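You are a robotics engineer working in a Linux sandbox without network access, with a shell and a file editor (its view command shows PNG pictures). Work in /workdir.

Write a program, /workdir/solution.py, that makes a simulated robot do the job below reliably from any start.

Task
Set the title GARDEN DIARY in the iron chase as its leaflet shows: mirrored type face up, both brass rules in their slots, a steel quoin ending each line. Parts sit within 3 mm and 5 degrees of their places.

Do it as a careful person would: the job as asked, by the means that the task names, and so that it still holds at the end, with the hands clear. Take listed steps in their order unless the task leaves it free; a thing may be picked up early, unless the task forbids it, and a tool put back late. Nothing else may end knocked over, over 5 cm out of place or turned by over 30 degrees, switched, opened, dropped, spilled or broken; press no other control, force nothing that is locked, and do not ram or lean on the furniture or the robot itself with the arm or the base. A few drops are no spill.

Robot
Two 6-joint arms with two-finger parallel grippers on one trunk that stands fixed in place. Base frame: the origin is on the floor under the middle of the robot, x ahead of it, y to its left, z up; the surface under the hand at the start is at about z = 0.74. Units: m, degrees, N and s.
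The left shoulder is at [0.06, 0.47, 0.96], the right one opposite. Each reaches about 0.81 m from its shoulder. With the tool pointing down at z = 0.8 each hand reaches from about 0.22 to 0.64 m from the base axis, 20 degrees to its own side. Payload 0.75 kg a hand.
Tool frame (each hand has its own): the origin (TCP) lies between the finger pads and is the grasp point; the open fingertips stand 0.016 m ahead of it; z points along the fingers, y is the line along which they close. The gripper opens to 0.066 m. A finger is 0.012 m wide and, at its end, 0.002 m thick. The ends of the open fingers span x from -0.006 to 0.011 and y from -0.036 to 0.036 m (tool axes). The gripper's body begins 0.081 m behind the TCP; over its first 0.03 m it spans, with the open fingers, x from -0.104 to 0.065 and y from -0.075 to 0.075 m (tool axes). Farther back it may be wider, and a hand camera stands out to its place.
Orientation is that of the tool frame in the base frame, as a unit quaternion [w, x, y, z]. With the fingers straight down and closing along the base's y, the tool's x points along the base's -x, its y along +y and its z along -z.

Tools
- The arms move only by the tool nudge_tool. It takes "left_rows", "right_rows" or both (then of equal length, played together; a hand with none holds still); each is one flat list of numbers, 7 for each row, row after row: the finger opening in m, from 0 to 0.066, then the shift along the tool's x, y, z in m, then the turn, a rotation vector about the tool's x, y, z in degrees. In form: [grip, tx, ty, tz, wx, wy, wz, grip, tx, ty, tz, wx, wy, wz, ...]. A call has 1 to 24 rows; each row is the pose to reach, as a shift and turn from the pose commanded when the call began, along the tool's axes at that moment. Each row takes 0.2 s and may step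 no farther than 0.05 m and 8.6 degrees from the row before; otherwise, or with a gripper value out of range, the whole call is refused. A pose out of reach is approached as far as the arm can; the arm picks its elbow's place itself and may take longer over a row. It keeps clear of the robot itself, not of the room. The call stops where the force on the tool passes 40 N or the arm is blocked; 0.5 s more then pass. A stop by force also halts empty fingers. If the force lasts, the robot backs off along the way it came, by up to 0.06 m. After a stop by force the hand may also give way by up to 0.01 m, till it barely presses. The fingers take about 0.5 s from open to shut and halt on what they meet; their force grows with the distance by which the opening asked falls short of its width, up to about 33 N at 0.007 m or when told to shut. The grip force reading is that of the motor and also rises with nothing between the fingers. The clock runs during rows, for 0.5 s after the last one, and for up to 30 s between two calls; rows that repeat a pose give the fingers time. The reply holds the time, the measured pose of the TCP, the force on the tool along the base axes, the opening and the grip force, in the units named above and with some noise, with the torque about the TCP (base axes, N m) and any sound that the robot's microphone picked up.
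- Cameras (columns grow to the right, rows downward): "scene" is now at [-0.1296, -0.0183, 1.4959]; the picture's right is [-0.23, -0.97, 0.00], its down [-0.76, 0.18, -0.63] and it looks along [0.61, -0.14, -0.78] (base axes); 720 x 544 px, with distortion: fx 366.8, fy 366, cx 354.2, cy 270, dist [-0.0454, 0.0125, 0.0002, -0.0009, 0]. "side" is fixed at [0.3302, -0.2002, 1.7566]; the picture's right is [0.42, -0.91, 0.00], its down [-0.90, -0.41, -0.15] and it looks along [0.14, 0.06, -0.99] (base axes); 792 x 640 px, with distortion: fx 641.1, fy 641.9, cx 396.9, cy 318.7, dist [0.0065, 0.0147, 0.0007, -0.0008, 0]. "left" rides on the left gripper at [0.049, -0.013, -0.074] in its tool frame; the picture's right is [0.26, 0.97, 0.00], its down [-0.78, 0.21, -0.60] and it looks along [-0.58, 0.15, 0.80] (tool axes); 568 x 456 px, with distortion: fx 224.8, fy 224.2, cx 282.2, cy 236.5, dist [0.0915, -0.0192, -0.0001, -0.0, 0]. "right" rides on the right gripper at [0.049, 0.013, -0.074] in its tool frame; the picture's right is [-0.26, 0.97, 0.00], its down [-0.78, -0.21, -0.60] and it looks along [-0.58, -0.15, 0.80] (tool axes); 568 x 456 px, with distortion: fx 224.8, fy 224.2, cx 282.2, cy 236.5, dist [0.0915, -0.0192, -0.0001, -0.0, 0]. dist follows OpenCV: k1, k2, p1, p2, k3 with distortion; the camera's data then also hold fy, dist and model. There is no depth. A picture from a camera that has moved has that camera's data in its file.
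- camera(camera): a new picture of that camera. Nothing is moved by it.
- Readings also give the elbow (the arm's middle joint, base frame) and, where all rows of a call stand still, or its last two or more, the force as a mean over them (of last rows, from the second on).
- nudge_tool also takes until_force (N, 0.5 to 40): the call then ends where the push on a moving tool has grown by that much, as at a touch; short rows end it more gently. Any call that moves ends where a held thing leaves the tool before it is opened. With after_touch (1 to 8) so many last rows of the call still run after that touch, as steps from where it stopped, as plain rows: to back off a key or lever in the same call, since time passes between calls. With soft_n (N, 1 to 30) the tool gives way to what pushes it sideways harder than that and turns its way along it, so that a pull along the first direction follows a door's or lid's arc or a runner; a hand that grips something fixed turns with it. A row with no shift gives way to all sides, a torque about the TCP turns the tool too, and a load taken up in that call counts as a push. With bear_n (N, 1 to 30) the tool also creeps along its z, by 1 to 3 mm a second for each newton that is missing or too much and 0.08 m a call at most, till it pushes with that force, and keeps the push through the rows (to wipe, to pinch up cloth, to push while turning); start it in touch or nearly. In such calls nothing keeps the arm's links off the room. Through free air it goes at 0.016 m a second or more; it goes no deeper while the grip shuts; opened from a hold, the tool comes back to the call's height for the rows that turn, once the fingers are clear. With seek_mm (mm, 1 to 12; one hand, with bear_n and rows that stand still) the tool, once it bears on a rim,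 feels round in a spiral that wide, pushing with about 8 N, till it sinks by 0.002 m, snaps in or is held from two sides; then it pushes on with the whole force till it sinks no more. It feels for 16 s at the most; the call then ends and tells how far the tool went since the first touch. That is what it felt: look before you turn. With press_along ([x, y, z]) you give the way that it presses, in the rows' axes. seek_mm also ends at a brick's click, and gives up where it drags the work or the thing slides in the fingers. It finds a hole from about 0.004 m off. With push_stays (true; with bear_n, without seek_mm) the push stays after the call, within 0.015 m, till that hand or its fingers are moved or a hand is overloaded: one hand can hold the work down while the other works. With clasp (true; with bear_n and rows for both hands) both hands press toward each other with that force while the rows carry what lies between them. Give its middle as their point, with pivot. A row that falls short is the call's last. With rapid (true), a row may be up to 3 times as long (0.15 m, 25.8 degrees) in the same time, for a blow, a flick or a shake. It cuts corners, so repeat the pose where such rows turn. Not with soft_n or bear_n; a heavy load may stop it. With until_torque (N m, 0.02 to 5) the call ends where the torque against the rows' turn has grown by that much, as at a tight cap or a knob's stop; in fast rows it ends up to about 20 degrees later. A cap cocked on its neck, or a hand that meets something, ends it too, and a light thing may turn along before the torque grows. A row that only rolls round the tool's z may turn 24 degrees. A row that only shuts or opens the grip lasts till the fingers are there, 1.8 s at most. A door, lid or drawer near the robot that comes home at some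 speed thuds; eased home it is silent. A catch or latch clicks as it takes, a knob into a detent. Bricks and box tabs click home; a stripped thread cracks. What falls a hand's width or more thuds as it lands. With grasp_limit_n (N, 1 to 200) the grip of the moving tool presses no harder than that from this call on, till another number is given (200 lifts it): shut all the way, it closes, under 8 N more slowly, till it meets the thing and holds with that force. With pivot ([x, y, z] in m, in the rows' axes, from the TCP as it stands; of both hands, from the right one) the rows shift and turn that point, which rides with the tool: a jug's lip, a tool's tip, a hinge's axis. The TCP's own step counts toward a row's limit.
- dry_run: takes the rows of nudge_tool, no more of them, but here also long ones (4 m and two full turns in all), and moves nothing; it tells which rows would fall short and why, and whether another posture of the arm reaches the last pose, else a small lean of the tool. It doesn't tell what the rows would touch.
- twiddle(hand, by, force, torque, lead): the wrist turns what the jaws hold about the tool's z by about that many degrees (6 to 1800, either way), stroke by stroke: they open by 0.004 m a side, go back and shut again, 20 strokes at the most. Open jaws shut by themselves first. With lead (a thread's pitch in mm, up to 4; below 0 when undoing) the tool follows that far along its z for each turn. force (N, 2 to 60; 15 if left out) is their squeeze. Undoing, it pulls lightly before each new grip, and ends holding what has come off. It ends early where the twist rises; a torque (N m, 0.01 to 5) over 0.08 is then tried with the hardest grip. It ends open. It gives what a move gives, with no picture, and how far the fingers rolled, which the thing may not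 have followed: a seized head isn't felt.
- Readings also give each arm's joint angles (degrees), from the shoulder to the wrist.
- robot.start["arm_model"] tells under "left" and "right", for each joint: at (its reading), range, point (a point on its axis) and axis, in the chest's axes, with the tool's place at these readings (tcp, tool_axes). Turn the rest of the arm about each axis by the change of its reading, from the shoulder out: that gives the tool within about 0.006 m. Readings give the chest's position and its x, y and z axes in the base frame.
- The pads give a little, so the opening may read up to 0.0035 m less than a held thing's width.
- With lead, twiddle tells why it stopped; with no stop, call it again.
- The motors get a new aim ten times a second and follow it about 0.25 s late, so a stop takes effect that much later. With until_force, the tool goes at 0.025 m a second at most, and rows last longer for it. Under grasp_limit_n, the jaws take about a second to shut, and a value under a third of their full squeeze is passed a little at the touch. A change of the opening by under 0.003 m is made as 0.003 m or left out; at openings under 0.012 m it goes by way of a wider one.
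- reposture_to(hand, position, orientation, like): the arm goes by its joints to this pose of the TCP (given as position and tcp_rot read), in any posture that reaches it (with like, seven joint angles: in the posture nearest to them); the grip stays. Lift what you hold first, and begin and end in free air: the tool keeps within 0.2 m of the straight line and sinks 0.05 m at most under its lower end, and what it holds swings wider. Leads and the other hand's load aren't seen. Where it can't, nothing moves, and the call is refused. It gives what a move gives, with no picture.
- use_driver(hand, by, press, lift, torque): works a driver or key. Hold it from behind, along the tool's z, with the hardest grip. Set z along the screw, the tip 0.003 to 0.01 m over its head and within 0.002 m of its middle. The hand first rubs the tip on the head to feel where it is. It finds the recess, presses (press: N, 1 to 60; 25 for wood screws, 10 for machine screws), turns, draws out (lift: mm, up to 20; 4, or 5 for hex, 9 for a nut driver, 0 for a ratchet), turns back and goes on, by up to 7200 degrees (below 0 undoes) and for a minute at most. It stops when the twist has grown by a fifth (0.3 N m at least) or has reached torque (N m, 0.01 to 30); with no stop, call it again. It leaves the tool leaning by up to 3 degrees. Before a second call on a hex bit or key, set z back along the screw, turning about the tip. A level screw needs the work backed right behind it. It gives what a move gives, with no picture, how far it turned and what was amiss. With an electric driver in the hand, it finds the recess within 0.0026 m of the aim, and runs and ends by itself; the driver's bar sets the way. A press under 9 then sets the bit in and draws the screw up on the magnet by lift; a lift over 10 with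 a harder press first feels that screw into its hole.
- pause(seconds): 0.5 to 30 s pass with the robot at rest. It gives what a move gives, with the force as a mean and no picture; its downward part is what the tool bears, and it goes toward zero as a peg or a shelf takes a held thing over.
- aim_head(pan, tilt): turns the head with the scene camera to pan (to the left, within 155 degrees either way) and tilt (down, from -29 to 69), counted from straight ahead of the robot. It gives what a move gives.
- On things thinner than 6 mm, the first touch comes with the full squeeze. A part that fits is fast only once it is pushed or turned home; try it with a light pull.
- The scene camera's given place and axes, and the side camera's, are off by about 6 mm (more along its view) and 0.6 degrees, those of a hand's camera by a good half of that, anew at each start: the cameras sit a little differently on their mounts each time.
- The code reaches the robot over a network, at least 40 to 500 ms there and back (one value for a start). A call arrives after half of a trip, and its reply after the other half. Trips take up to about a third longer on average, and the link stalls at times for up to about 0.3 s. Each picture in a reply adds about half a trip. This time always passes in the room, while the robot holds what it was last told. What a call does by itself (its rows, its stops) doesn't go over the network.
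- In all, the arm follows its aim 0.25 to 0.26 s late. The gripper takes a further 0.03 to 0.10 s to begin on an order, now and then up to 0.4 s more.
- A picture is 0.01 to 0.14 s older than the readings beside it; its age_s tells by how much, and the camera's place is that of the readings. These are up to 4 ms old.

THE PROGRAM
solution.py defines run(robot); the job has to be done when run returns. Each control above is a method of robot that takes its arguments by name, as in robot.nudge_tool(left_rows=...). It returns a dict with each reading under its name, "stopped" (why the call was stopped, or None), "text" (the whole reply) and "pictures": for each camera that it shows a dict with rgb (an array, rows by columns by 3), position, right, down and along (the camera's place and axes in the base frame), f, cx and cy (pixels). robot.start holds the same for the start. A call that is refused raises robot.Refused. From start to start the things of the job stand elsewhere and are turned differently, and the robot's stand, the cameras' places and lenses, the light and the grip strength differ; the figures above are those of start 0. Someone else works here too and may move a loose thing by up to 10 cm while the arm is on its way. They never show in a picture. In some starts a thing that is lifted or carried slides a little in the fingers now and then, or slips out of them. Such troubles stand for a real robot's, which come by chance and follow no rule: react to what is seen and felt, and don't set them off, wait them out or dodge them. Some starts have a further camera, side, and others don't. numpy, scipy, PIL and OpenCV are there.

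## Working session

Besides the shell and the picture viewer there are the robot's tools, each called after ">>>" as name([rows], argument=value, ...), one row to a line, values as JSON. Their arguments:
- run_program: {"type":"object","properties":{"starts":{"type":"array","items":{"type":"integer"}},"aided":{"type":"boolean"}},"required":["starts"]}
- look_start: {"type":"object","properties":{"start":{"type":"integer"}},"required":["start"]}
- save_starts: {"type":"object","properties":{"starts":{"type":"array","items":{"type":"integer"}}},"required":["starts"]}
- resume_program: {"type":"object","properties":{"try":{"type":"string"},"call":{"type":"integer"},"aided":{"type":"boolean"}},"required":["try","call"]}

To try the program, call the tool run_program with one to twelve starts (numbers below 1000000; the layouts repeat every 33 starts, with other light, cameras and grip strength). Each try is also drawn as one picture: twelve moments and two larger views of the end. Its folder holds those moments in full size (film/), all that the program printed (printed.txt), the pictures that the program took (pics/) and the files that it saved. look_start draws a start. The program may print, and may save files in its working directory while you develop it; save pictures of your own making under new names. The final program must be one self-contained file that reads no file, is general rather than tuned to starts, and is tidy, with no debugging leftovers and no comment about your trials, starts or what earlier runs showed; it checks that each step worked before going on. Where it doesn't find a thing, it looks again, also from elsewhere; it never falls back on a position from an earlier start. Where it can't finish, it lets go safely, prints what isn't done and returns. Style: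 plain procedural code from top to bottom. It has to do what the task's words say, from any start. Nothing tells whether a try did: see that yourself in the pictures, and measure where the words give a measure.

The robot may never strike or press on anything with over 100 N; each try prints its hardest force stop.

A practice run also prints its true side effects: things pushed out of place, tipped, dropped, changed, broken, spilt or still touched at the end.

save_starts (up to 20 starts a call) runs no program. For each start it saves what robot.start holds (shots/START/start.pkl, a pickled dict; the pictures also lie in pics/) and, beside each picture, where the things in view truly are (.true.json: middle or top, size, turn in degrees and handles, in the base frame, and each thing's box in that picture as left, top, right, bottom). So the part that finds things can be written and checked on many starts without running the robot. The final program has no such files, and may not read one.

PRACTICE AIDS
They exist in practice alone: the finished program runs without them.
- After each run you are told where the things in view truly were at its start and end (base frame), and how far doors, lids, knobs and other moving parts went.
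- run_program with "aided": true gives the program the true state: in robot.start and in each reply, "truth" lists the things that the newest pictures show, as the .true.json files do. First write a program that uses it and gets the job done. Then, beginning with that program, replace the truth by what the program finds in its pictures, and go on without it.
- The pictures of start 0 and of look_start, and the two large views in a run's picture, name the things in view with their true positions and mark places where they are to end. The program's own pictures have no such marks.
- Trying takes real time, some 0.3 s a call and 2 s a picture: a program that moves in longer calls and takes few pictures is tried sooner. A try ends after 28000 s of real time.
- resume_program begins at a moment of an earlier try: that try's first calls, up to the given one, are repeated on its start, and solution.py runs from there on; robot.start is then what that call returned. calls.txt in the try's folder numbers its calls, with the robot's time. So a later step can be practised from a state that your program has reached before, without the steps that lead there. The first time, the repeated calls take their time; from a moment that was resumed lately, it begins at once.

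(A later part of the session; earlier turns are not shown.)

View /workdir/tmp/a.png

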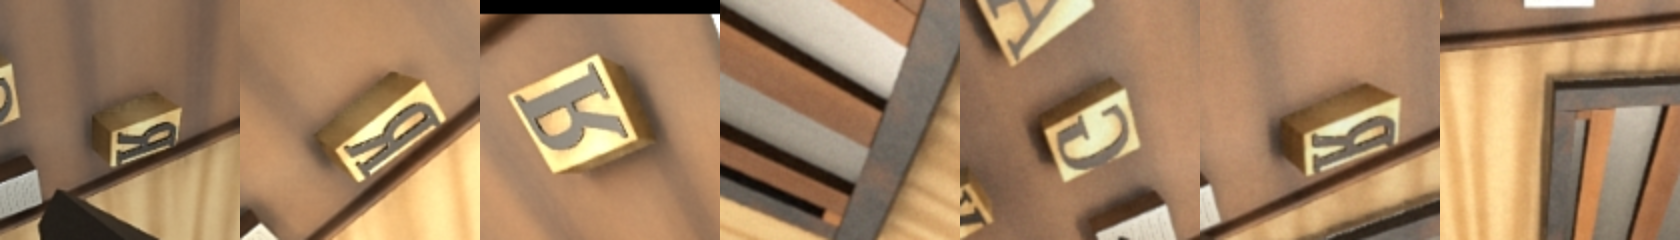

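```bash
cd /workdir && ls && wc -l src/*.py && cat build.sh && cat src/00_head.py src/10_geometry.py src/20_models.py
```

```text
build.sh
dev
pics
runs
shots
solution.py
src
start0
tmp
   83 src/00_head.py
   90 src/10_geometry.py
  195 src/20_models.py
   88 src/30_find.py
  280 src/40_arm.py
  218 src/50_survey.py
  153 src/60_handling.py
   82 src/65_righting.py
  126 src/70_chase.py
  126 src/80_setting.py
  136 src/90_run.py
 1577 total
#!/bin/bash
# build.sh            -> final program ; build.sh dev [experiment.py] -> with logging
cd /workdir
python - "$@" <<'P'
import glob,sys
s='\n\n'.join(open(f).read() for f in sorted(glob.glob('src/*.py')))
if len(sys.argv)>1:
    s+=open('dev/tail.py').read()
    if len(sys.argv)>2: s+='\n'+open(sys.argv[2]).read()
    s+='\nrun = _wrap(run)\n'
open('solution.py','w').write(s);compile(s,'s','exec')
P
"""Sets the title GARDEN DIARY in the iron chase: mirrored type, two brass rules and two steel quoins.

The head camera finds the chase and the trays. Each arm calibrates itself on the type that its own camera sees.
The right hand draws the chase into its reach and sets every part; what it cannot reach, a hand first brings to a
clear spot on the table. Lengths are in metres and angles in degrees, except joint angles and twists (radians).
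"""
import functools
import itertools

import cv2
import numpy as np
from scipy.ndimage import gaussian_filter1d, maximum_filter
from scipy.optimize import least_squares
from scipy.spatial.transform import Rotation

# The title as the leaflet shows it. Mirrored type runs from the right end of a line to the left.
LINES = (("G", "A", "R", "D", "E", "N", "quoin"), ("leaf", "D", "I", "A", "R", "Y", "leaf", "quoin"))

# The parts' bodies (along the line, across it, height) and the outlines of their reliefs in tenths of a millimetre.
WIDTHS = {"G": 0.0244, "A": 0.0275, "R": 0.0199, "D": 0.0229, "E": 0.0183, "N": 0.0261, "I": 0.0129, "Y": 0.0215,
          "leaf": 0.0170, "quoin": 0.0220}
RULES = {"rule": (0.150, 0.008, 0.023), "fallen rule": (0.150, 0.023, 0.008)}
TUMBLED = {f"{how} {kind}": size for kind, width in WIDTHS.items() if kind != "quoin" for how, size in (
    ("fallen", (0.0206, 0.032, width)), ("upended", (0.0206, width, 0.032)), ("overturned", (width, 0.032, 0.023)))}
SIZE = {**{kind: (width, 0.032, 0.0206) for kind, width in WIDTHS.items()}, "quoin": (0.022, 0.032, 0.021), **RULES, **TUMBLED}
LETTERS = tuple("GARDENIY")
EITHER_WAY = ("N", "I", "leaf", "quoin", *RULES, *TUMBLED)   # these look the same after a half turn
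RELIEF = 0.0024
GLYPHS = {
    "G": "-84 121 -59 131 -25 139 24 137 65 121 94 89 110 42 113 -19 100 -75 77 -107 51 -127 13 -137 -40 -135 -91 "
         "-121 -92 -35 -111 -26 -110 -11 -15 -11 -15 -26 -41 -33 -40 -109 -19 -115 6 -114 28 -105 45 -83 59 -42 60 "
         "23 51 70 31 104 -5 115 -42 109 -66 93 -69 61 -85 58",
    "A": "-26 138 26 138 109 -113 126 -122 126 -137 54 -137 57 -122 84 -115 63 -48 -25 -48 -47 -115 -23 -122 -20 "
         "-137 -127 -137 -127 -123 -109 -115 / 17 87 57 -23 -18 -23",
    "R": "-15 137 87 137 89 121 69 111 69 -113 87 -122 88 -137 8 -137 11 -121 30 -115 29 -21 10 -25 -34 -137 -89 "
         "-137 -86 -121 -69 -114 -29 -19 -52 8 -60 47 -58 88 -45 118 / 30 113 29 1 -5 5 -19 28 -20 86 -8 109",
    "D": "-17 137 101 137 103 122 78 110 78 -113 101 -121 103 -136 -23 -137 -58 -123 -84 -97 -101 -43 -103 32 -91 "
         "82 -75 106 -52 126 / 29 113 29 -113 -13 -113 -34 -99 -47 -69 -51 -18 -50 34 -44 65 -33 89 -11 108",
    "E": "-70 138 80 138 79 121 59 112 59 -113 79 -122 81 -138 -78 -137 -81 -60 -69 -61 -58 -112 15 -113 16 -10 "
         "-27 -10 -34 -39 -46 -41 -46 44 -34 44 -28 16 16 15 15 112 -50 111 -58 67 -70 67",
    "N": "-117 137 -37 136 -39 120 -68 112 -67 -34 43 136 121 137 118 120 92 111 91 -115 117 -123 117 -138 38 -137 "
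         "42 -123 70 -115 69 75 -68 -135 -90 -139 -89 111 -117 121",
    "I": "-53 135 50 137 49 119 27 112 27 -116 49 -122 49 -137 -52 -137 -50 -122 -25 -114 -25 111 -50 120",
    "Y": "-97 139 -32 138 -35 122 -55 112 -16 5 23 112 1 121 0 139 93 140 96 122 77 113 21 -27 21 -112 48 -121 52 "
         "-137 -55 -138 -52 -121 -25 -113 -24 -27 -77 111 -97 123",
    "leaf": "0 133 47 70 67 -1 47 -74 0 -135 -46 -72 -64 0 -45 71",
}

# The chase: distances from its middle, and heights over the table.
OUTER, INNER = (0.0960, 0.0799), (0.0820, 0.0668)
CHANNEL, SLOT, SLOT_END = (0.01105, 0.0438), (0.0581, 0.0668), 0.0757
BED, STRIP, FRAME = 0.006, 0.0157, 0.016
TABLE, TABLE_EDGE = 0.74, 0.23
SLAB = (0.198, 0.772, 0.829)   # what the arms stand on, with a margin: its front, underside and top
TRAY, TRAY_FLOOR, TRAY_RIM = (0.290, 0.228), 0.004, 0.011

# Rough colours, as (top, side) for the solids. The sides of steel mirror the ground.
TABLE_COLOUR, TRAY_COLOUR, SHADE = (195, 150, 90), (105, 68, 45), (115, 85, 48)
BOXWOOD, INK, GREEN = ((200, 160, 95), (125, 92, 46)), ((70, 66, 62), (40, 35, 30)), ((70, 120, 55), (35, 60, 28))
STEEL, BRASS = ((190, 186, 180), None), ((175, 125, 32), (78, 42, 8))
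IRON, FURNITURE = ((75, 72, 68), (26, 25, 23)), ((130, 82, 52), (50, 28, 14))
BED_COLOURS = ((185, 178, 160), (40, 40, 40))

# A finger in the tool's frame, y counted outward from the opening: five points round the outline of its end
# (inner face, tip, back), and points that enclose the rest of it.
FINGER_END = np.array([[-10.0, 2.3, -10.0], [-1.05, -0.1, 15.6], [8.9, -0.1, 15.6], [8.9, 2.0, 15.6], [14.1, 12.8, -10.0]]) / 1000
FINGER_ROOT = np.array([[-34, 7, -75], [22, 6, -48], [22, 30, -48], [22, 30, -75], [22, 6, -75]]) / 1000
KNUCKLE = np.array([[x, y, z] for x in (-5, 29) for y in (5, 30) for z in (-42, -62)]) / 1000
CAMERA_BROW = np.array([[66, y, -61] for y in range(-36, 37, 12)]) / 1000   # the camera's foremost edge
HAND_BODY = np.array([[x, y, z] for x in (-104, -60, -20, 20, 65) for y in (-75, -35, 0, 35, 75) for z in (-81, -111)]) / 1000
PINCH = np.array([0.004, 0.0, 0.0156])   # the middle between the fingertips' edges
OPEN = 0.066

HANDS = ("right", "left")
PARK = {"right": (0.28, -0.48, 1.01), "left": (0.30, 0.45, 1.0)}    # out of the head camera's way
ASIDE = {"right": (0.36, -0.38, 0.88), "left": (0.34, 0.30, 0.92)}   # out of the other hand's way
CARRY = TABLE + 0.068   # height of the fingertips between two places
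HOVER = 0.035           # how far over a grasp the hand takes its last look
GRIP_HEIGHT = 0.0132    # fingertips over the foot of a held part
DOWN = np.diag([-1.0, 1.0, -1.0, 1.0])   # fingers straight down, the camera on the robot's side

ARMS = {}    # for each hand: its model, its calibration and its present state
WORLD = {}   # the robot, and what is known of the table
# ---------------------------------------------------------------- geometry

def turn(vector):
    """Rotation matrix of a rotation vector in radians."""
    return cv2.Rodrigues(np.array(vector, float))[0]


def about(axis, degrees):
    return turn(np.eye(3)["xyz".index(axis)] * np.radians(degrees))


def pose(rotation=np.eye(3), position=(0, 0, 0)):
    T = np.eye(4)
    T[:3, :3], T[:3, 3] = rotation, position
    return T


def shift(x=0.0, y=0.0, z=0.0):
    return pose(position=(x, y, z))


def spin(axis, degrees):
    return pose(about(axis, degrees))


def flat(x, y, z, yaw=0.0):
    return pose(about("z", yaw), (x, y, z))


def yaw_of(T):
    return np.degrees(np.arctan2(T[1, 0] - T[0, 1], T[0, 0] + T[1, 1]))


def lean_of(T):
    return np.degrees(np.arccos(np.clip(T[2, 2], -1, 1)))


def wrap(degrees, period=360.0):
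    return (degrees + period / 2) % period - period / 2


def inverse(T):
    return pose(T[:3, :3].T, -T[:3, :3].T @ T[:3, 3])


def apply(T, points):
    return np.asarray(points) @ T[:3, :3].T + T[:3, 3]


def twist(T):
    """A pose as six numbers: its shift and its rotation vector."""
    return np.r_[T[:3, 3], Rotation.from_matrix(T[:3, :3]).as_rotvec()]


def untwist(six):
    return pose(turn(six[3:]), six[:3])


def apart(A, B):
    """Distance between two poses, seen from above."""
    return np.linalg.norm(A[:2, 3] - B[:2, 3])


def squared_up(matrix):
    u, _, v = np.linalg.svd(matrix)
    return u @ v


def project(view, points):
    """Pixels of points that are given in the camera's frame."""
    depth = np.maximum(points[..., 2], 1e-4)
    x, y = points[..., 0] / depth, points[..., 1] / depth
    k1, k2, p1, p2, k3 = view["dist"]
    r2 = np.minimum(x * x + y * y, 3.5)
    scale = 1 + r2 * (k1 + r2 * (k2 + r2 * k3))
    return np.stack([view["f"] * (x * scale + 2 * p1 * x * y + p2 * (r2 + 2 * x * x)) + view["cx"],
                     view["fy"] * (y * scale + 2 * p2 * x * y + p1 * (r2 + 2 * y * y)) + view["cy"]], -1)


def rays(view, pixels):
    """Directions of pixels in the camera's frame."""
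    lens = np.array([[view["f"], 0, view["cx"]], [0, view["fy"], view["cy"]], [0, 0, 1]])
    plane = cv2.undistortPointsIter(np.array(pixels, float).reshape(-1, 1, 2), lens, np.array(view["dist"], float),
                                    None, None, (cv2.TERM_CRITERIA_COUNT, 10, 0)).reshape(-1, 2)
    return np.c_[plane, np.ones(len(plane))]


def sample(image, pixels, outside=0):
    pixels = pixels.astype(np.float32)
    return cv2.remap(image, pixels[..., 0], pixels[..., 1], cv2.INTER_LINEAR, borderValue=outside)
# ---------------------------------------------------------------- models of the things

def block(low, high, colours, relief=None):
    """A box with a top and a side colour; a relief is a box cut to the outline of a glyph."""
    low, high = np.array(low, float), np.array(high, float)
    return dict(T=shift(*(low + high) / 2), half=(high - low) / 2, colours=colours, relief=relief)


def placed(model, T):
    return [dict(box, T=T @ box["T"]) for box in model]


def glyph_outlines(kind):
    return [np.array(loop.split(), float).reshape(-1, 2) * 1e-4 for loop in GLYPHS[kind].split("/")]


@functools.cache
def glyph_stencil(kind):
    """The glyph as a picture of 0.1 mm pixels, indexed by [y, x], its middle at [200, 200]."""
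    loops = [np.round(loop * 1e4 + 200).astype(np.int32) for loop in glyph_outlines(kind)]
    return cv2.fillPoly(np.zeros((401, 401), np.uint8), loops, 1)


def part_model(kind):
    """A part's frame has its origin in the middle of the foot, x along the line and y toward the glyph's head."""
    x, y, z = SIZE[kind]
    body = block([-x / 2, -y / 2, 0], [x / 2, y / 2, z], STEEL if kind == "quoin" else BRASS if kind in RULES else BOXWOOD)
    if kind not in GLYPHS:
        return [body]
    return [body, block([-x / 2, -y / 2, z], [x / 2, y / 2, z + RELIEF], GREEN if kind == "leaf" else INK, kind)]


def chase_model():
    """The chase's frame has its origin on the table under its middle, x along the lines and y toward the first line."""
    model = [block([-INNER[0], -INNER[1], 0], [*INNER, BED], BED_COLOURS),
             block([-INNER[0], -CHANNEL[0], 0], [INNER[0], CHANNEL[0], STRIP], FURNITURE),
             block([INNER[0], -OUTER[1], 0], [*OUTER, FRAME], IRON),
             block([-INNER[0], INNER[1], 0], [INNER[0], OUTER[1], FRAME], IRON),
             block([-INNER[0], CHANNEL[1], 0], [INNER[0], SLOT[0], STRIP], FURNITURE),
             block([SLOT_END, SLOT[0], 0], [INNER[0], SLOT[1], STRIP], FURNITURE),
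             block([-INNER[0], SLOT[0], 0], [-SLOT_END, SLOT[1], STRIP], FURNITURE)]
    return model + placed(model[2:], spin("z", 180))


def tray_model():
    return [block([-TRAY[0] / 2, -TRAY[1] / 2, 0], [TRAY[0] / 2, TRAY[1] / 2, TRAY_RIM], (TRAY_COLOUR, TRAY_COLOUR))]


def cast(eye, directions, model, ground):
    """The colours that rays from the eye meet in a model, and after how many of their lengths."""
    nearest = np.full(len(directions), np.inf)
    colours = np.tile(np.array(ground, float), (len(directions), 1))
    for box in model:
        start, along = apply(inverse(box["T"]), eye), directions @ box["T"][:3, :3] + 1e-12
        middle, reach = -start / along, box["half"] / np.abs(along)
        entries = middle - reach
        entry, leave = entries.max(1), (middle + reach).min(1)
        hit = np.flatnonzero((entry < leave) & (entry > 0) & (entry < nearest))
        side = entries[hit, 2] < entry[hit]
        if box["relief"]:
            depths = np.linspace(entry[hit], leave[hit], 5)
            cells = np.round((start[:2] + depths[..., None] * along[hit, :2]) * 1e4).astype(int) + 200
            inside = glyph_stencil(box["relief"])[cells[..., 1], cells[..., 0]] > 0
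            hit, side = hit[inside.any(0)], (side | ~inside[0])[inside.any(0)]
        nearest[hit] = entry[hit]
        top, flank = box["colours"]
        colours[hit] = np.where(side[:, None], flank or 0.7 * np.array(ground), top)
    return colours, nearest


def edge_points(model, spacing):
    """Points along all edges of a model, and the edges' directions there."""
    points, directions = [], []
    for box in model:
        x, y, z = box["half"]
        loops = glyph_outlines(box["relief"]) if box["relief"] else [np.array([[x, y], [-x, y], [-x, -y], [x, -y]])]
        edges = [([*a, level], [*b, level]) for loop in loops for a, b in zip(loop, np.roll(loop, 1, 0)) for level in (z, -z)]
        if not box["relief"]:
            edges += [([*corner, z], [*corner, -z]) for corner in loops[0]]
        for a, b in apply(box["T"], np.array(edges)):
            length = np.linalg.norm(b - a)
            count = int(length / spacing + 0.3)
            points += [a + (b - a) * (i + 0.5) / count for i in range(count)]
            directions += [(b - a) / length] * count
    return np.array(points), np.array(directions)


# ---------------------------------------------------------------- fitting a model to a picture

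PROFILE = 3.0   # pixels on each side of an edge that are compared


def brightness(colours):
    return np.log(colours[..., 0] + 25)


def greyness(colours):
    """High on iron, steel and ink, low on wood."""
    return (colours[..., 2] + 8) / (colours[..., 0] + 8)


def inkiness(colours):
    """High on a type's relief and low on its body, also where the ink glares or the picture is too bright."""
    return greyness(colours) - colours[..., 0] / 120


def goldenness(colours):
    return (colours[..., 1] - colours[..., 2]) / (colours[..., 1] + 15)


def yellowness(colours):
    """High on brass, also where it glares."""
    return np.maximum(goldenness(colours), (colours[..., 1] - 150) / 130)


def outlined(colours, model):
    """What shows a model's edges best: its colours, or of a metal, which mirrors the room, only the hue."""
    hue = {BRASS: yellowness, STEEL: greyness}.get(model[0]["colours"])
    return colours if hue is None else 300 * np.maximum(hue(colours), 0)[..., None]


def match_edges(view, T, edges, scene, ground, reach):
    """Finds a model's visible edges within reach pixels of where the pose T (in the camera's frame) puts them.

    Returns the indices of the points sought, which of them were found, their pixels and the edges' normals there."""
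    points, directions = edges
    seen = apply(T, points)
    pixels = project(view, seen)
    along = project(view, apply(T, points + 1e-4 * directions)) - pixels
    along /= np.linalg.norm(along, axis=1, keepdims=True) + 1e-12
    normals = np.c_[-along[:, 1], along[:, 0]]
    back = inverse(T)

    def across(keep, offsets):
        return pixels[keep, None] + np.asarray(offsets)[None, :, None] * normals[keep, None]

    def expected(keep, offsets):
        colours, depths = cast(back[:3, 3], rays(view, across(keep, offsets)) @ back[:3, :3].T, scene, ground)
        return outlined(colours.reshape(len(keep), -1, 3), scene), depths.reshape(len(keep), -1)

    keep = np.flatnonzero((seen[:, 2] > 0.02) & (np.hypot(seen[:, 0], seen[:, 1]) < 1.7 * seen[:, 2]))
    if len(keep):
        keep = keep[sample(view["open"], across(keep, [-PROFILE - 1, 0, PROFILE + 1])).min(1) > 0]
    if len(keep):
        colours, depths = expected(keep, [-0.35, 0.35])
        keep = keep[(np.ptp(colours, axis=1).max(1) > 25) & (depths.max(1) > seen[keep, 2] - 0.002)]
    if not len(keep):
        return keep, keep > 0, pixels[:0], normals[:0]
    wanted = expected(keep, np.arange(-PROFILE - 2, PROFILE + 2.01, 0.25) + 1e-3)[0]
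    wanted = np.sqrt(gaussian_filter1d(wanted ** 2, 4.0, axis=1))[:, 8:-8:2].transpose(0, 2, 1)
    wanted -= wanted.mean(2, keepdims=True)
    line = across(keep, np.arange(-PROFILE - reach, PROFILE + reach + 0.01, 0.5))
    real = outlined(sum(sample(view["image"], line + side * along[keep, None]) for side in (-1, 0, 1)) / 3, scene)
    real = np.lib.stride_tricks.sliding_window_view(real, wanted.shape[2], axis=1)
    real = real - real.mean(3, keepdims=True)
    strength = np.sqrt((wanted ** 2).sum((1, 2)))[:, None] + 1e-6
    score = np.einsum("kscw,kcw->ks", real, wanted) / strength / np.sqrt((real ** 2).sum((2, 3)) + (0.15 * strength) ** 2)
    best = score[:, 1:-1].argmax(1) + 1
    before, peak, after = (score[np.arange(len(keep)), best + i] for i in (-1, 0, 1))
    offset = (best + np.clip(0.5 * (before - after) / np.minimum(before - 2 * peak + after, -1e-9), -1, 1)) * 0.5 - reach
    good = (peak > 0.75) & (peak >= before) & (peak >= after)
    return keep, good, (pixels[keep] + offset[:, None] * normals[keep])[good], normals[keep][good]


def fit_model(view, guess, model, leeway, reaches, around=(), ground=TABLE_COLOUR, spacing=0.0015):
    """Refines a model's pose in the camera's frame; leeway is how far the guess may be off, as a twist.

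    Returns the pose with its information matrix, the visible points of the edges, and which and how many of them agree."""
    edges, T = edge_points(model, spacing), guess
    prior = np.diag(1 / np.square(leeway))
    for reach in reaches:
        sought, agree, pixels, normals = match_edges(view, T, edges, [*model, *around], ground, reach)
        points = edges[0][sought[agree]]
        if len(points) < 8:
            T, agree, information = guess, agree & False, np.zeros((6, 6))
            break

        def misses(T):
            return ((project(view, apply(T, points)) - pixels) * normals).sum(1)

        for _ in range(5):
            miss = misses(T)
            slope = np.stack([(misses(T @ untwist(step)) - miss) / 1e-5 for step in np.eye(6) * 1e-5], 1)
            spread = max(0.6, 0.4 * (reach - 1), 1.5 * np.median(np.abs(miss)))
            weight = 1 / (1 + (miss / spread) ** 2) ** 2 / spread ** 2
            information = slope.T @ (slope * weight[:, None])
            T = T @ untwist(-np.linalg.solve(information + prior, slope.T @ (weight * miss) + prior @ twist(inverse(guess) @ T)))
        agree[agree] = np.abs(misses(T)) < 0.8
    return dict(T=T, information=information, points=edges[0][sought], directions=edges[1][sought], agree=agree,
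                count=int(agree.sum()), share=agree.sum() / max(1, len(agree)))


def share_of(fit, chosen):
    """The share of some of a fit's points that agree; a handful counts for little."""
    return fit["agree"][chosen].sum() / (chosen.sum() + 2)
```

```bash
cd /workdir && cat src/30_find.py
```

```text
# ---------------------------------------------------------------- finding things in a picture

def grid(xs, ys, z):
    return np.stack([*np.meshgrid(xs, ys), np.full((len(ys), len(xs)), z)], -1)


def overhead(view, xs, ys, z):
    """A level plane as seen from straight above, indexed by [y, x], and where the picture shows it."""
    points = apply(inverse(view["T"]), grid(xs, ys, z))
    pixels = project(view, points)
    shown = (sample(view["open"], pixels) > 0) & (np.hypot(points[..., 0], points[..., 1]) < 1.7 * points[..., 2])
    return sample(view["image"], pixels), shown


@functools.cache
def templates(kind, step):
    """A thing from above at many turns: its feature, the turns, the patterns and the weights of their pixels."""
    if kind == "chase":
        model, feature, rim, turns = chase_model(), greyness, 0.012, np.arange(0, 180, 3.0)
    elif kind == "tray":
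        model, feature, rim, turns = tray_model(), brightness, 0.024, np.arange(0, 180, 3.0)
    elif kind in GLYPHS:
        model, feature, rim, turns = part_model(kind), inkiness, -0.0003, np.arange(0, 360, 10.0)
    elif kind in TUMBLED:
        model, feature, rim, turns = part_model(kind), brightness, 0.005, np.arange(0, 180, 7.5)
    elif kind == "quoin":
        model, feature, rim, turns = part_model(kind), greyness, 0.006, np.arange(0, 180, 7.5)
    else:
        model, feature, rim, turns = part_model(kind), yellowness, 0.010, np.arange(0, 180, 2.0)
    half = np.max([np.abs(box["T"][:2, 3]) + box["half"][:2] for box in model], 0) + rim
    radius = int(np.linalg.norm(half) / step) + 1
    fine = np.arange(-3 * radius, 3 * radius + 1) * step / 3
    points = grid(fine, fine, 0.0)
    colours = cast(np.array([0, 0, 10.0]), points.reshape(-1, 3) - [0, 0, 10.0], model, SHADE if kind in TUMBLED else TABLE_COLOUR)[0]
    weight = (np.abs(points[..., :2]) < half).all(-1).astype(np.float32)
    if kind == "chase":
        weight[(colours.reshape(points.shape) == BED_COLOURS[0]).all(-1) & (np.abs(points[..., 1]) < SLOT[0])] = 0
    pattern = feature(colours.reshape(points.shape)).astype(np.float32)
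    both = cv2.GaussianBlur(np.dstack([pattern * weight, weight]), (0, 0), 1.6)
    cells = grid(fine[::3], fine[::3], 0.0)
    turned = np.array([sample(both, (cells @ about("z", yaw))[..., :2] * 3 / step + 3 * radius) for yaw in turns])
    weights = (turned[..., 1] > 0.75).reshape(len(turns), -1).astype(np.float32)
    patterns = (turned[..., 0] / np.maximum(turned[..., 1], 0.1)).reshape(len(turns), -1)
    patterns = (patterns - (patterns * weights).sum(1, keepdims=True) / weights.sum(1, keepdims=True)) * weights
    return feature, turns, patterns / np.linalg.norm(patterns, axis=1, keepdims=True), weights


def scan(view, kind, xs, ys, z, least):
    """Template search on a level plane. Returns the local best matches as (score, kind, x, y, yaw), best first."""
    feature, turns, patterns, weights = templates(kind, round(xs[1] - xs[0], 5))
    colours, shown = overhead(view, xs, ys, z)
    if not shown.any():
        return []
    image = feature(colours)
    image = np.where(shown, image - np.median(image[shown]), 0).astype(np.float32)
    size = int(round(patterns.shape[1] ** 0.5))
    if kind in GLYPHS:
        shown &= cv2.blur(image ** 2, (size // 2, size // 2)) - cv2.blur(image, (size // 2, size // 2)) ** 2 > 0.1 ** 2
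    elif kind in TUMBLED:
        shown &= image > cv2.blur(image, (size, size)) + 0.02
    elif kind in SIZE:
        shown &= image > 0.18
    rows, columns = np.nonzero(shown)
    windows = np.lib.stride_tricks.sliding_window_view(np.pad(image, size // 2), (size, size))
    best, which, area = np.zeros(image.shape), np.zeros(image.shape, int), weights.sum(1)
    for first in range(0, len(rows), 1000):
        at = rows[first:first + 1000], columns[first:first + 1000]
        patches = windows[at].reshape(len(at[0]), -1)
        variance = patches ** 2 @ weights.T - (patches @ weights.T) ** 2 / area
        score = patches @ patterns.T / np.sqrt(np.maximum(variance, 0) + area * 0.03 ** 2)
        best[at], which[at] = score.max(1), score.argmax(1)
    peaks = np.argwhere((best > least) & (best == maximum_filter(best, max(5, size // 3))))
    return sorted(((best[i, j], kind, xs[j], ys[i], turns[which[i, j]]) for i, j in peaks), reverse=True)


def finger_points(points, side, opening):
    return (points + [0, opening / 2, 0]) * [1, side, 1]


def past_fingers(view, mount, opening, margin):
    """The pixels of a hand's camera that its fingers leave free."""
    free = np.ones(view["rgb"].shape[:2], np.uint8)
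    for side in (-1, 1):
        for piece in (np.vstack([FINGER_END, FINGER_ROOT]), KNUCKLE):
            corners = apply(inverse(mount), finger_points(piece, side, opening))
            lines = np.linspace(corners[:, None], corners[None], 6).reshape(-1, 3)
            cv2.fillConvexPoly(free, cv2.convexHull(project(view, lines).round().astype(np.int32)), 0)
    return cv2.erode(free, np.ones((2 * margin + 1,) * 2, np.uint8), borderValue=0)
```

```bash
cd /workdir && cat src/40_arm.py
```

```text
# ---------------------------------------------------------------- the arms

JOINTS = [0, 1, 3, 4, 5, 6]   # the six real ones among the seven readings


def camera_pose(picture):
    return pose(squared_up(np.array([picture["right"], picture["down"], picture["along"]]).T), picture["position"])


def set_up_arm(start, hand):
    model = start["arm_model"][hand]
    chest = pose(squared_up(np.array(start["chest axes"]).T), start["chest position"])
    axes = np.array(model["axis"])[JOINTS] @ chest[:3, :3].T
    zero = np.radians(model["at"])[JOINTS]
    home = chest @ pose(squared_up(np.array(model["tool_axes"]).T), model["tcp"])
    mount = inverse(home) @ camera_pose(start["pictures"][hand])
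    ARMS[hand] = dict(points=apply(chest, np.array(model["point"])[JOINTS]), zero=zero, home=home,
                      axes=axes / np.linalg.norm(axes, axis=1, keepdims=True), given_mount=mount,
                      mount=mount, offsets=np.zeros(6), sense=np.sign(axes[0, 2]), q=zero, aim=home,
                      opening=OPEN, gap=start[hand + "_finger_gap"], load=None)


def forward(arm, q):
    """The tool's pose at the joint angles q, and its Jacobian."""
    T, axes, points = np.eye(4), [], []
    for axis, point, angle in zip(arm["axes"], arm["points"], q - arm["zero"]):
        axes.append(T[:3, :3] @ axis)
        points.append(apply(T, point))
        rotation = turn(axis * angle)
        T = T @ pose(rotation, point - rotation @ point)
    T = T @ arm["home"]
    return T, np.vstack([np.cross(axes, T[:3, 3] - np.array(points)).T, np.array(axes).T])


def backward(arm, T, q):
    """The joint angles near q that bring the tool to T, or as near as they can."""
    for _ in range(25):
        here, jacobian = forward(arm, q)
        miss = np.r_[T[:3, 3] - here[:3, 3], Rotation.from_matrix(T[:3, :3] @ here[:3, :3].T).as_rotvec()]
        if np.abs(miss).max() < 1e-6:
            break
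        step = np.linalg.solve(jacobian.T @ jacobian + 1e-6 * np.eye(6), jacobian.T @ miss)
        q = q + step * min(1, 0.4 / np.abs(step).max())
        q[2] = max(q[2], 0.3)
    return q


def tool_pose(hand):
    """Where the tool truly is."""
    arm = ARMS[hand]
    return forward(arm, arm["q"] + arm["offsets"])[0]


def from_shoulder(hand, point):
    """Distance and bearing of a point from a shoulder, seen from above."""
    x, y = np.asarray(point)[:2] - ARMS[hand]["points"][0, :2]
    return np.hypot(x, y), np.degrees(np.arctan2(y, x))


def posture(hand, T):
    """The joint readings at which the tool is truly at T, with the elbow up."""
    arm = ARMS[hand]
    bearing = from_shoulder(hand, T[:3, 3])[1]
    usual = [arm["sense"] * bearing, 35, 70, 0, 75, arm["sense"] * (bearing - yaw_of(T @ DOWN))]
    q = backward(arm, T, np.radians(usual)) - arm["offsets"]
    q[5] = wrap(q[5], 2 * np.pi)
    return q


def clear_of_room(T):
    """Whether a hand at this pose keeps off the wall and off the robot's slab."""
    fingers = [finger_points(piece, side, 0.05) for piece in (FINGER_END, FINGER_ROOT, KNUCKLE) for side in (-1, 1)]
    x, y, z = apply(T, np.vstack([*fingers, CAMERA_BROW, HAND_BODY])).T
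    return y.min() > WORLD["wall"] + 0.025 and not np.any((x < SLAB[0]) & (SLAB[1] < z) & (z < SLAB[2]))


def reachable(hand, T, spare=0.0):
    """Whether the arm takes this pose freely and well inside its joints' ranges; spare is a further margin in degrees."""
    arm = ARMS[hand]
    if from_shoulder(hand, T[:3, 3] - 0.2 * T[:3, 2])[0] > 0.62 or not clear_of_room(T):
        return False
    q = posture(hand, T)
    met = np.linalg.norm(forward(arm, q + arm["offsets"])[0][:3, 3] - T[:3, 3]) < 1e-3
    _, shoulder, elbow, twisted, bent, rolled = np.degrees(q)
    return bool(met and shoulder < 67 - spare and 34 + 2 * spare < elbow < 150 and abs(twisted) < 100
                and 15 < bent < 122 and abs(rolled) < 171 - 2 * spare)


def lag_limits(hand, q):
    """How far the joints rest from their aims: after turning forward, and after turning back."""
    reach = from_shoulder(hand, forward(ARMS[hand], q)[0][:3, 3])[0]
    return np.radians([[-0.18, 0.35, -0.3, -0.2, -0.25, -0.25], [0.18, 0.4 + 3.3 * reach, 0.45, 0.2, 0.25, 0.3]])


def take_readings(reply):
    for hand, arm in ARMS.items():
        w, x, y, z = reply[hand + "_tcp_rot"]
        read = pose(Rotation.from_quat([x, y, z, w]).as_matrix(), reply[hand + "_position"])
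        arm["q"] = backward(arm, read, np.radians(reply[hand + "_joint angles"])[JOINTS])
        arm["gap"] = reply[hand + "_finger_gap"]


def send(hand, aims):
    """Plays the motors' aims as rows. Returns whether all of them ran."""
    arm = ARMS[hand]
    steps, last = [], arm["aim"]
    for aim in aims:
        step = twist(inverse(last) @ aim)
        count = int(max(np.linalg.norm(step[:3]) / 0.048, np.linalg.norm(step[3:]) / np.radians(8.2))) + 1
        steps += [last @ untwist(step * (i + 1) / count) for i in range(count)]
        last = aim
    for first in range(0, len(steps), 20):
        chunk = steps[first:first + 20]
        rows = [[arm["opening"], *twist(inverse(arm["aim"]) @ aim) * np.repeat([1, 180 / np.pi], 3)] for aim in chunk]
        reply = WORLD["robot"].nudge_tool(**{hand + "_rows": np.ravel(rows).tolist()})
        take_readings(reply)
        arm["aim"] = chunk[-1]
        if reply["stopped"] or "short by" in reply["text"]:
            arm["aim"] = forward(arm, arm["q"])[0]
            return False
    return True


def line_to(hand, begin, target, stride):
    """Postures along a straight line from the posture begin to a true pose, the wrist's joints turning evenly."""
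    arm = ARMS[hand]
    begin, end = begin + arm["offsets"], posture(hand, target) + arm["offsets"]
    stages = [forward(arm, q)[0] for q in np.linspace(begin, end, 5)]
    swing = sum(np.linalg.norm(twist(inverse(a) @ b)[3:]) for a, b in zip(stages, stages[1:]))
    origin, goal = stages[0][:3, 3], target[:3, 3]
    count = int(max(np.linalg.norm(goal - origin) / stride, np.degrees(swing) / 7.6)) + 1
    return [backward(arm, pose(forward(arm, q)[0][:3, :3], position), q) - arm["offsets"]
            for q, position in zip(np.linspace(begin, end, count + 1), np.linspace(origin, goal, count + 1))][1:]


def move(hand, *targets, opening=None, stride=0.035, dwell=0):
    """Takes the tool through the true poses given, leading each joint by its friction. Returns whether it ran on."""
    arm = ARMS[hand]
    if opening is not None:
        arm["opening"] = float(np.clip(opening, 0, OPEN))
    path = [arm["q"]]
    for target in targets:
        path += line_to(hand, path[-1], target, stride)
    led = np.ptp(path, axis=0) > np.radians(0.1)
    lag, aims = arm["q"] - backward(arm, arm["aim"], arm["q"]), []
    for before, q in zip(path, path[1:]):
        lag = np.clip(lag - 25 * (q - before) * led, *lag_limits(hand, q))
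        aims.append(forward(arm, q - lag)[0])
    aims = aims or [arm["aim"]]
    return send(hand, aims + aims[-1:] * dwell)


def off_by(hand, T):
    """How far the tool is from a pose, a degree counted as 1.2 mm."""
    miss = twist(inverse(T) @ tool_pose(hand))
    return max(np.linalg.norm(miss[:3]), 0.07 * np.linalg.norm(miss[3:]))


def learn_aim(hand, T):
    """After a move through free air to T: what it missed by tells where the motors truly aim."""
    arm = ARMS[hand]
    miss = arm["q"] - posture(hand, T)
    arm["aim"] = forward(arm, backward(arm, arm["aim"], arm["q"]) + miss - 0.4 * np.clip(miss, -0.01, 0.01))[0]


def settle(hand, T, tolerance):
    """Brings the tool to rest at T, each time from above, so that friction acts alike. Returns whether it is there."""
    for _ in range(4):
        if not move(hand, *(shift(z=z) @ T for z in (0.02, 0.02, 0.015, 0.01, 0.006, 0.003, 0))) or off_by(hand, T) > 0.007:
            return False
        learn_aim(hand, T)
        if off_by(hand, T) < tolerance:
            break
    return off_by(hand, T) < 2 * tolerance


def lifted(T):
    """A pose raised, if need be, to the height at which the fingers pass over everything on the table."""
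    return shift(z=max(0, CARRY + 0.0004 * (180 - lean_of(T)) - apply(T, PINCH)[2])) @ T


def travel(hand, T, opening=None):
    """Goes up, over and down to a pose in free air, once the other hand is aside. Returns whether it got there."""
    if WORLD["working"] not in (hand, None):
        park(WORLD["working"], ASIDE)
    WORLD["working"] = hand
    for _ in range(3):
        up, over = lifted(tool_pose(hand)), lifted(T)
        if not move(hand, up, up, over, over, T, opening=opening, dwell=1):
            return False
        learn_aim(hand, T)
        if off_by(hand, T) < 0.012:
            return True
    return False


def park(hand, place=PARK):
    travel(hand, shift(*place[hand]) @ DOWN)
    WORLD["working"] = None


# ---------------------------------------------------------------- the cameras

def look(camera):
    """A new picture, with the camera's best known pose T and the pixels that show the room."""
    view = dict(WORLD["robot"].camera(camera=camera)["pictures"][camera], camera=camera)
    view["image"] = view["rgb"].astype(np.float32)
    if camera in ARMS:
        arm = ARMS[camera]
        arm["q"] = view["q"] = backward(arm, camera_pose(view) @ inverse(arm["given_mount"]), arm["q"])
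        view["gap"] = arm["gap"]
        return aligned(view)
    return dict(view, T=camera_pose(view), open=np.ones(view["rgb"].shape[:2], np.uint8))


def aligned(view):
    """A hand's picture under the arm's present calibration."""
    arm = ARMS[view["camera"]]
    return dict(view, T=forward(arm, view["q"] + arm["offsets"])[0] @ arm["mount"],
                open=past_fingers(view, arm["mount"], view["gap"], 2))


def measure_mount(views):
    """Finds the camera's place on its hand from the outline of the fingers. Returns whether that outline was met."""
    arm, view = ARMS[views[0]["camera"]], views[0]
    light = np.log(cv2.GaussianBlur(np.max([v["image"].max(2) for v in views], 0), (0, 0), 0.7) + 40)
    points, ahead, inside = [], [], []
    for side in (-1, 1):
        corners = finger_points(FINGER_END, side, view["gap"])
        for a, b, shares in ((0, 1, np.linspace(0.05, 0.92, 10)), (1, 2, np.linspace(0.25, 0.75, 6)), (4, 3, np.linspace(0.3, 0.92, 10))):
            points += [corners[a] + share * (corners[b] - corners[a]) for share in shares]
            ahead += [corners[a] + (share + 0.01) * (corners[b] - corners[a]) for share in shares]
            inside += [corners.mean(0)] * len(shares)

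    def pixels(error, points):
        return project(view, apply(inverse(arm["given_mount"] @ untwist(error)), points))

    error, leeway = np.zeros(6), np.array([0.003, 0.003, 0.005, 0.005, 0.005, 0.005])
    for reach in (20, 12, 8, 5, 3):
        at = pixels(error, points)
        normals = (pixels(error, ahead) - at) @ [[0, 1], [-1, 0]]
        normals *= (np.sign(((at - pixels(error, inside)) * normals).sum(1)) / np.linalg.norm(normals, axis=1))[:, None]
        steps = np.arange(-reach, reach + 0.1, 0.25)
        slope = gaussian_filter1d(sample(light, at[:, None] + steps[None, :, None] * normals[:, None]), 2, axis=1, order=1)
        found = at + steps[slope.argmax(1), None] * normals
        error = least_squares(lambda e: np.r_[((pixels(e, points) - found) * normals).sum(1), e / leeway], error,
                              x_scale=leeway, loss="cauchy", f_scale=max(1, reach / 4)).x
    met = np.mean(np.abs(((pixels(error, points) - found) * normals).sum(1)) < 1) > 0.75
    if met:
        arm["mount"] = arm["given_mount"] @ untwist(error)
    return met


def calibrate(hand, sightings):
    """Fits the joints' zero errors so that each upright landmark stands at one place in all pictures.

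    A sighting is (view, fit, name of the landmark, height of its foot). Returns the typical miss in metres."""
    arm = ARMS[hand]
    names = sorted({name for _, _, name, _ in sightings})
    first = {name: view["T"] @ fit["T"] for view, fit, name, _ in sightings}
    floor = np.diag(np.square([0.0004] * 3 + [0.004] * 3))
    weights = [np.linalg.cholesky(np.linalg.inv(4 * np.linalg.inv(fit["information"] + np.eye(6)) + floor)).T
               for _, fit, _, _ in sightings]

    def misses(x):
        mount = arm["mount"] @ untwist(x[6:12])
        cameras = {id(view): view for view, _, _, _ in sightings}
        cameras = {key: forward(arm, view["q"] + x[:6])[0] @ mount for key, view in cameras.items()}
        places = dict(zip(names, x[12:].reshape(-1, 3)))
        return [twist(inverse(cameras[id(view)] @ fit["T"]) @ flat(*places[name][:2], z, np.degrees(places[name][2])))
                for view, fit, name, z in sightings]

    leeway = np.r_[np.radians([2.5] * 6), 0.0004, 0.0004, 0.0006, 0.004, 0.004, 0.004]
    x = np.r_[arm["offsets"], np.zeros(6), np.ravel([[*first[name][:2, 3], np.radians(yaw_of(first[name]))] for name in names])]
    for loss in ("soft_l1", "cauchy"):
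        x = least_squares(lambda x: np.r_[np.ravel([w @ m for w, m in zip(weights, misses(x))]), x[:12] / leeway], x,
                          loss=loss, f_scale=2.0, x_scale="jac", max_nfev=30).x
    typical = np.median(np.linalg.norm(np.array(misses(x))[:, :2], axis=1))
    arm["offsets"], arm["mount"] = x[:6], arm["mount"] @ untwist(x[6:12])
    return typical
```

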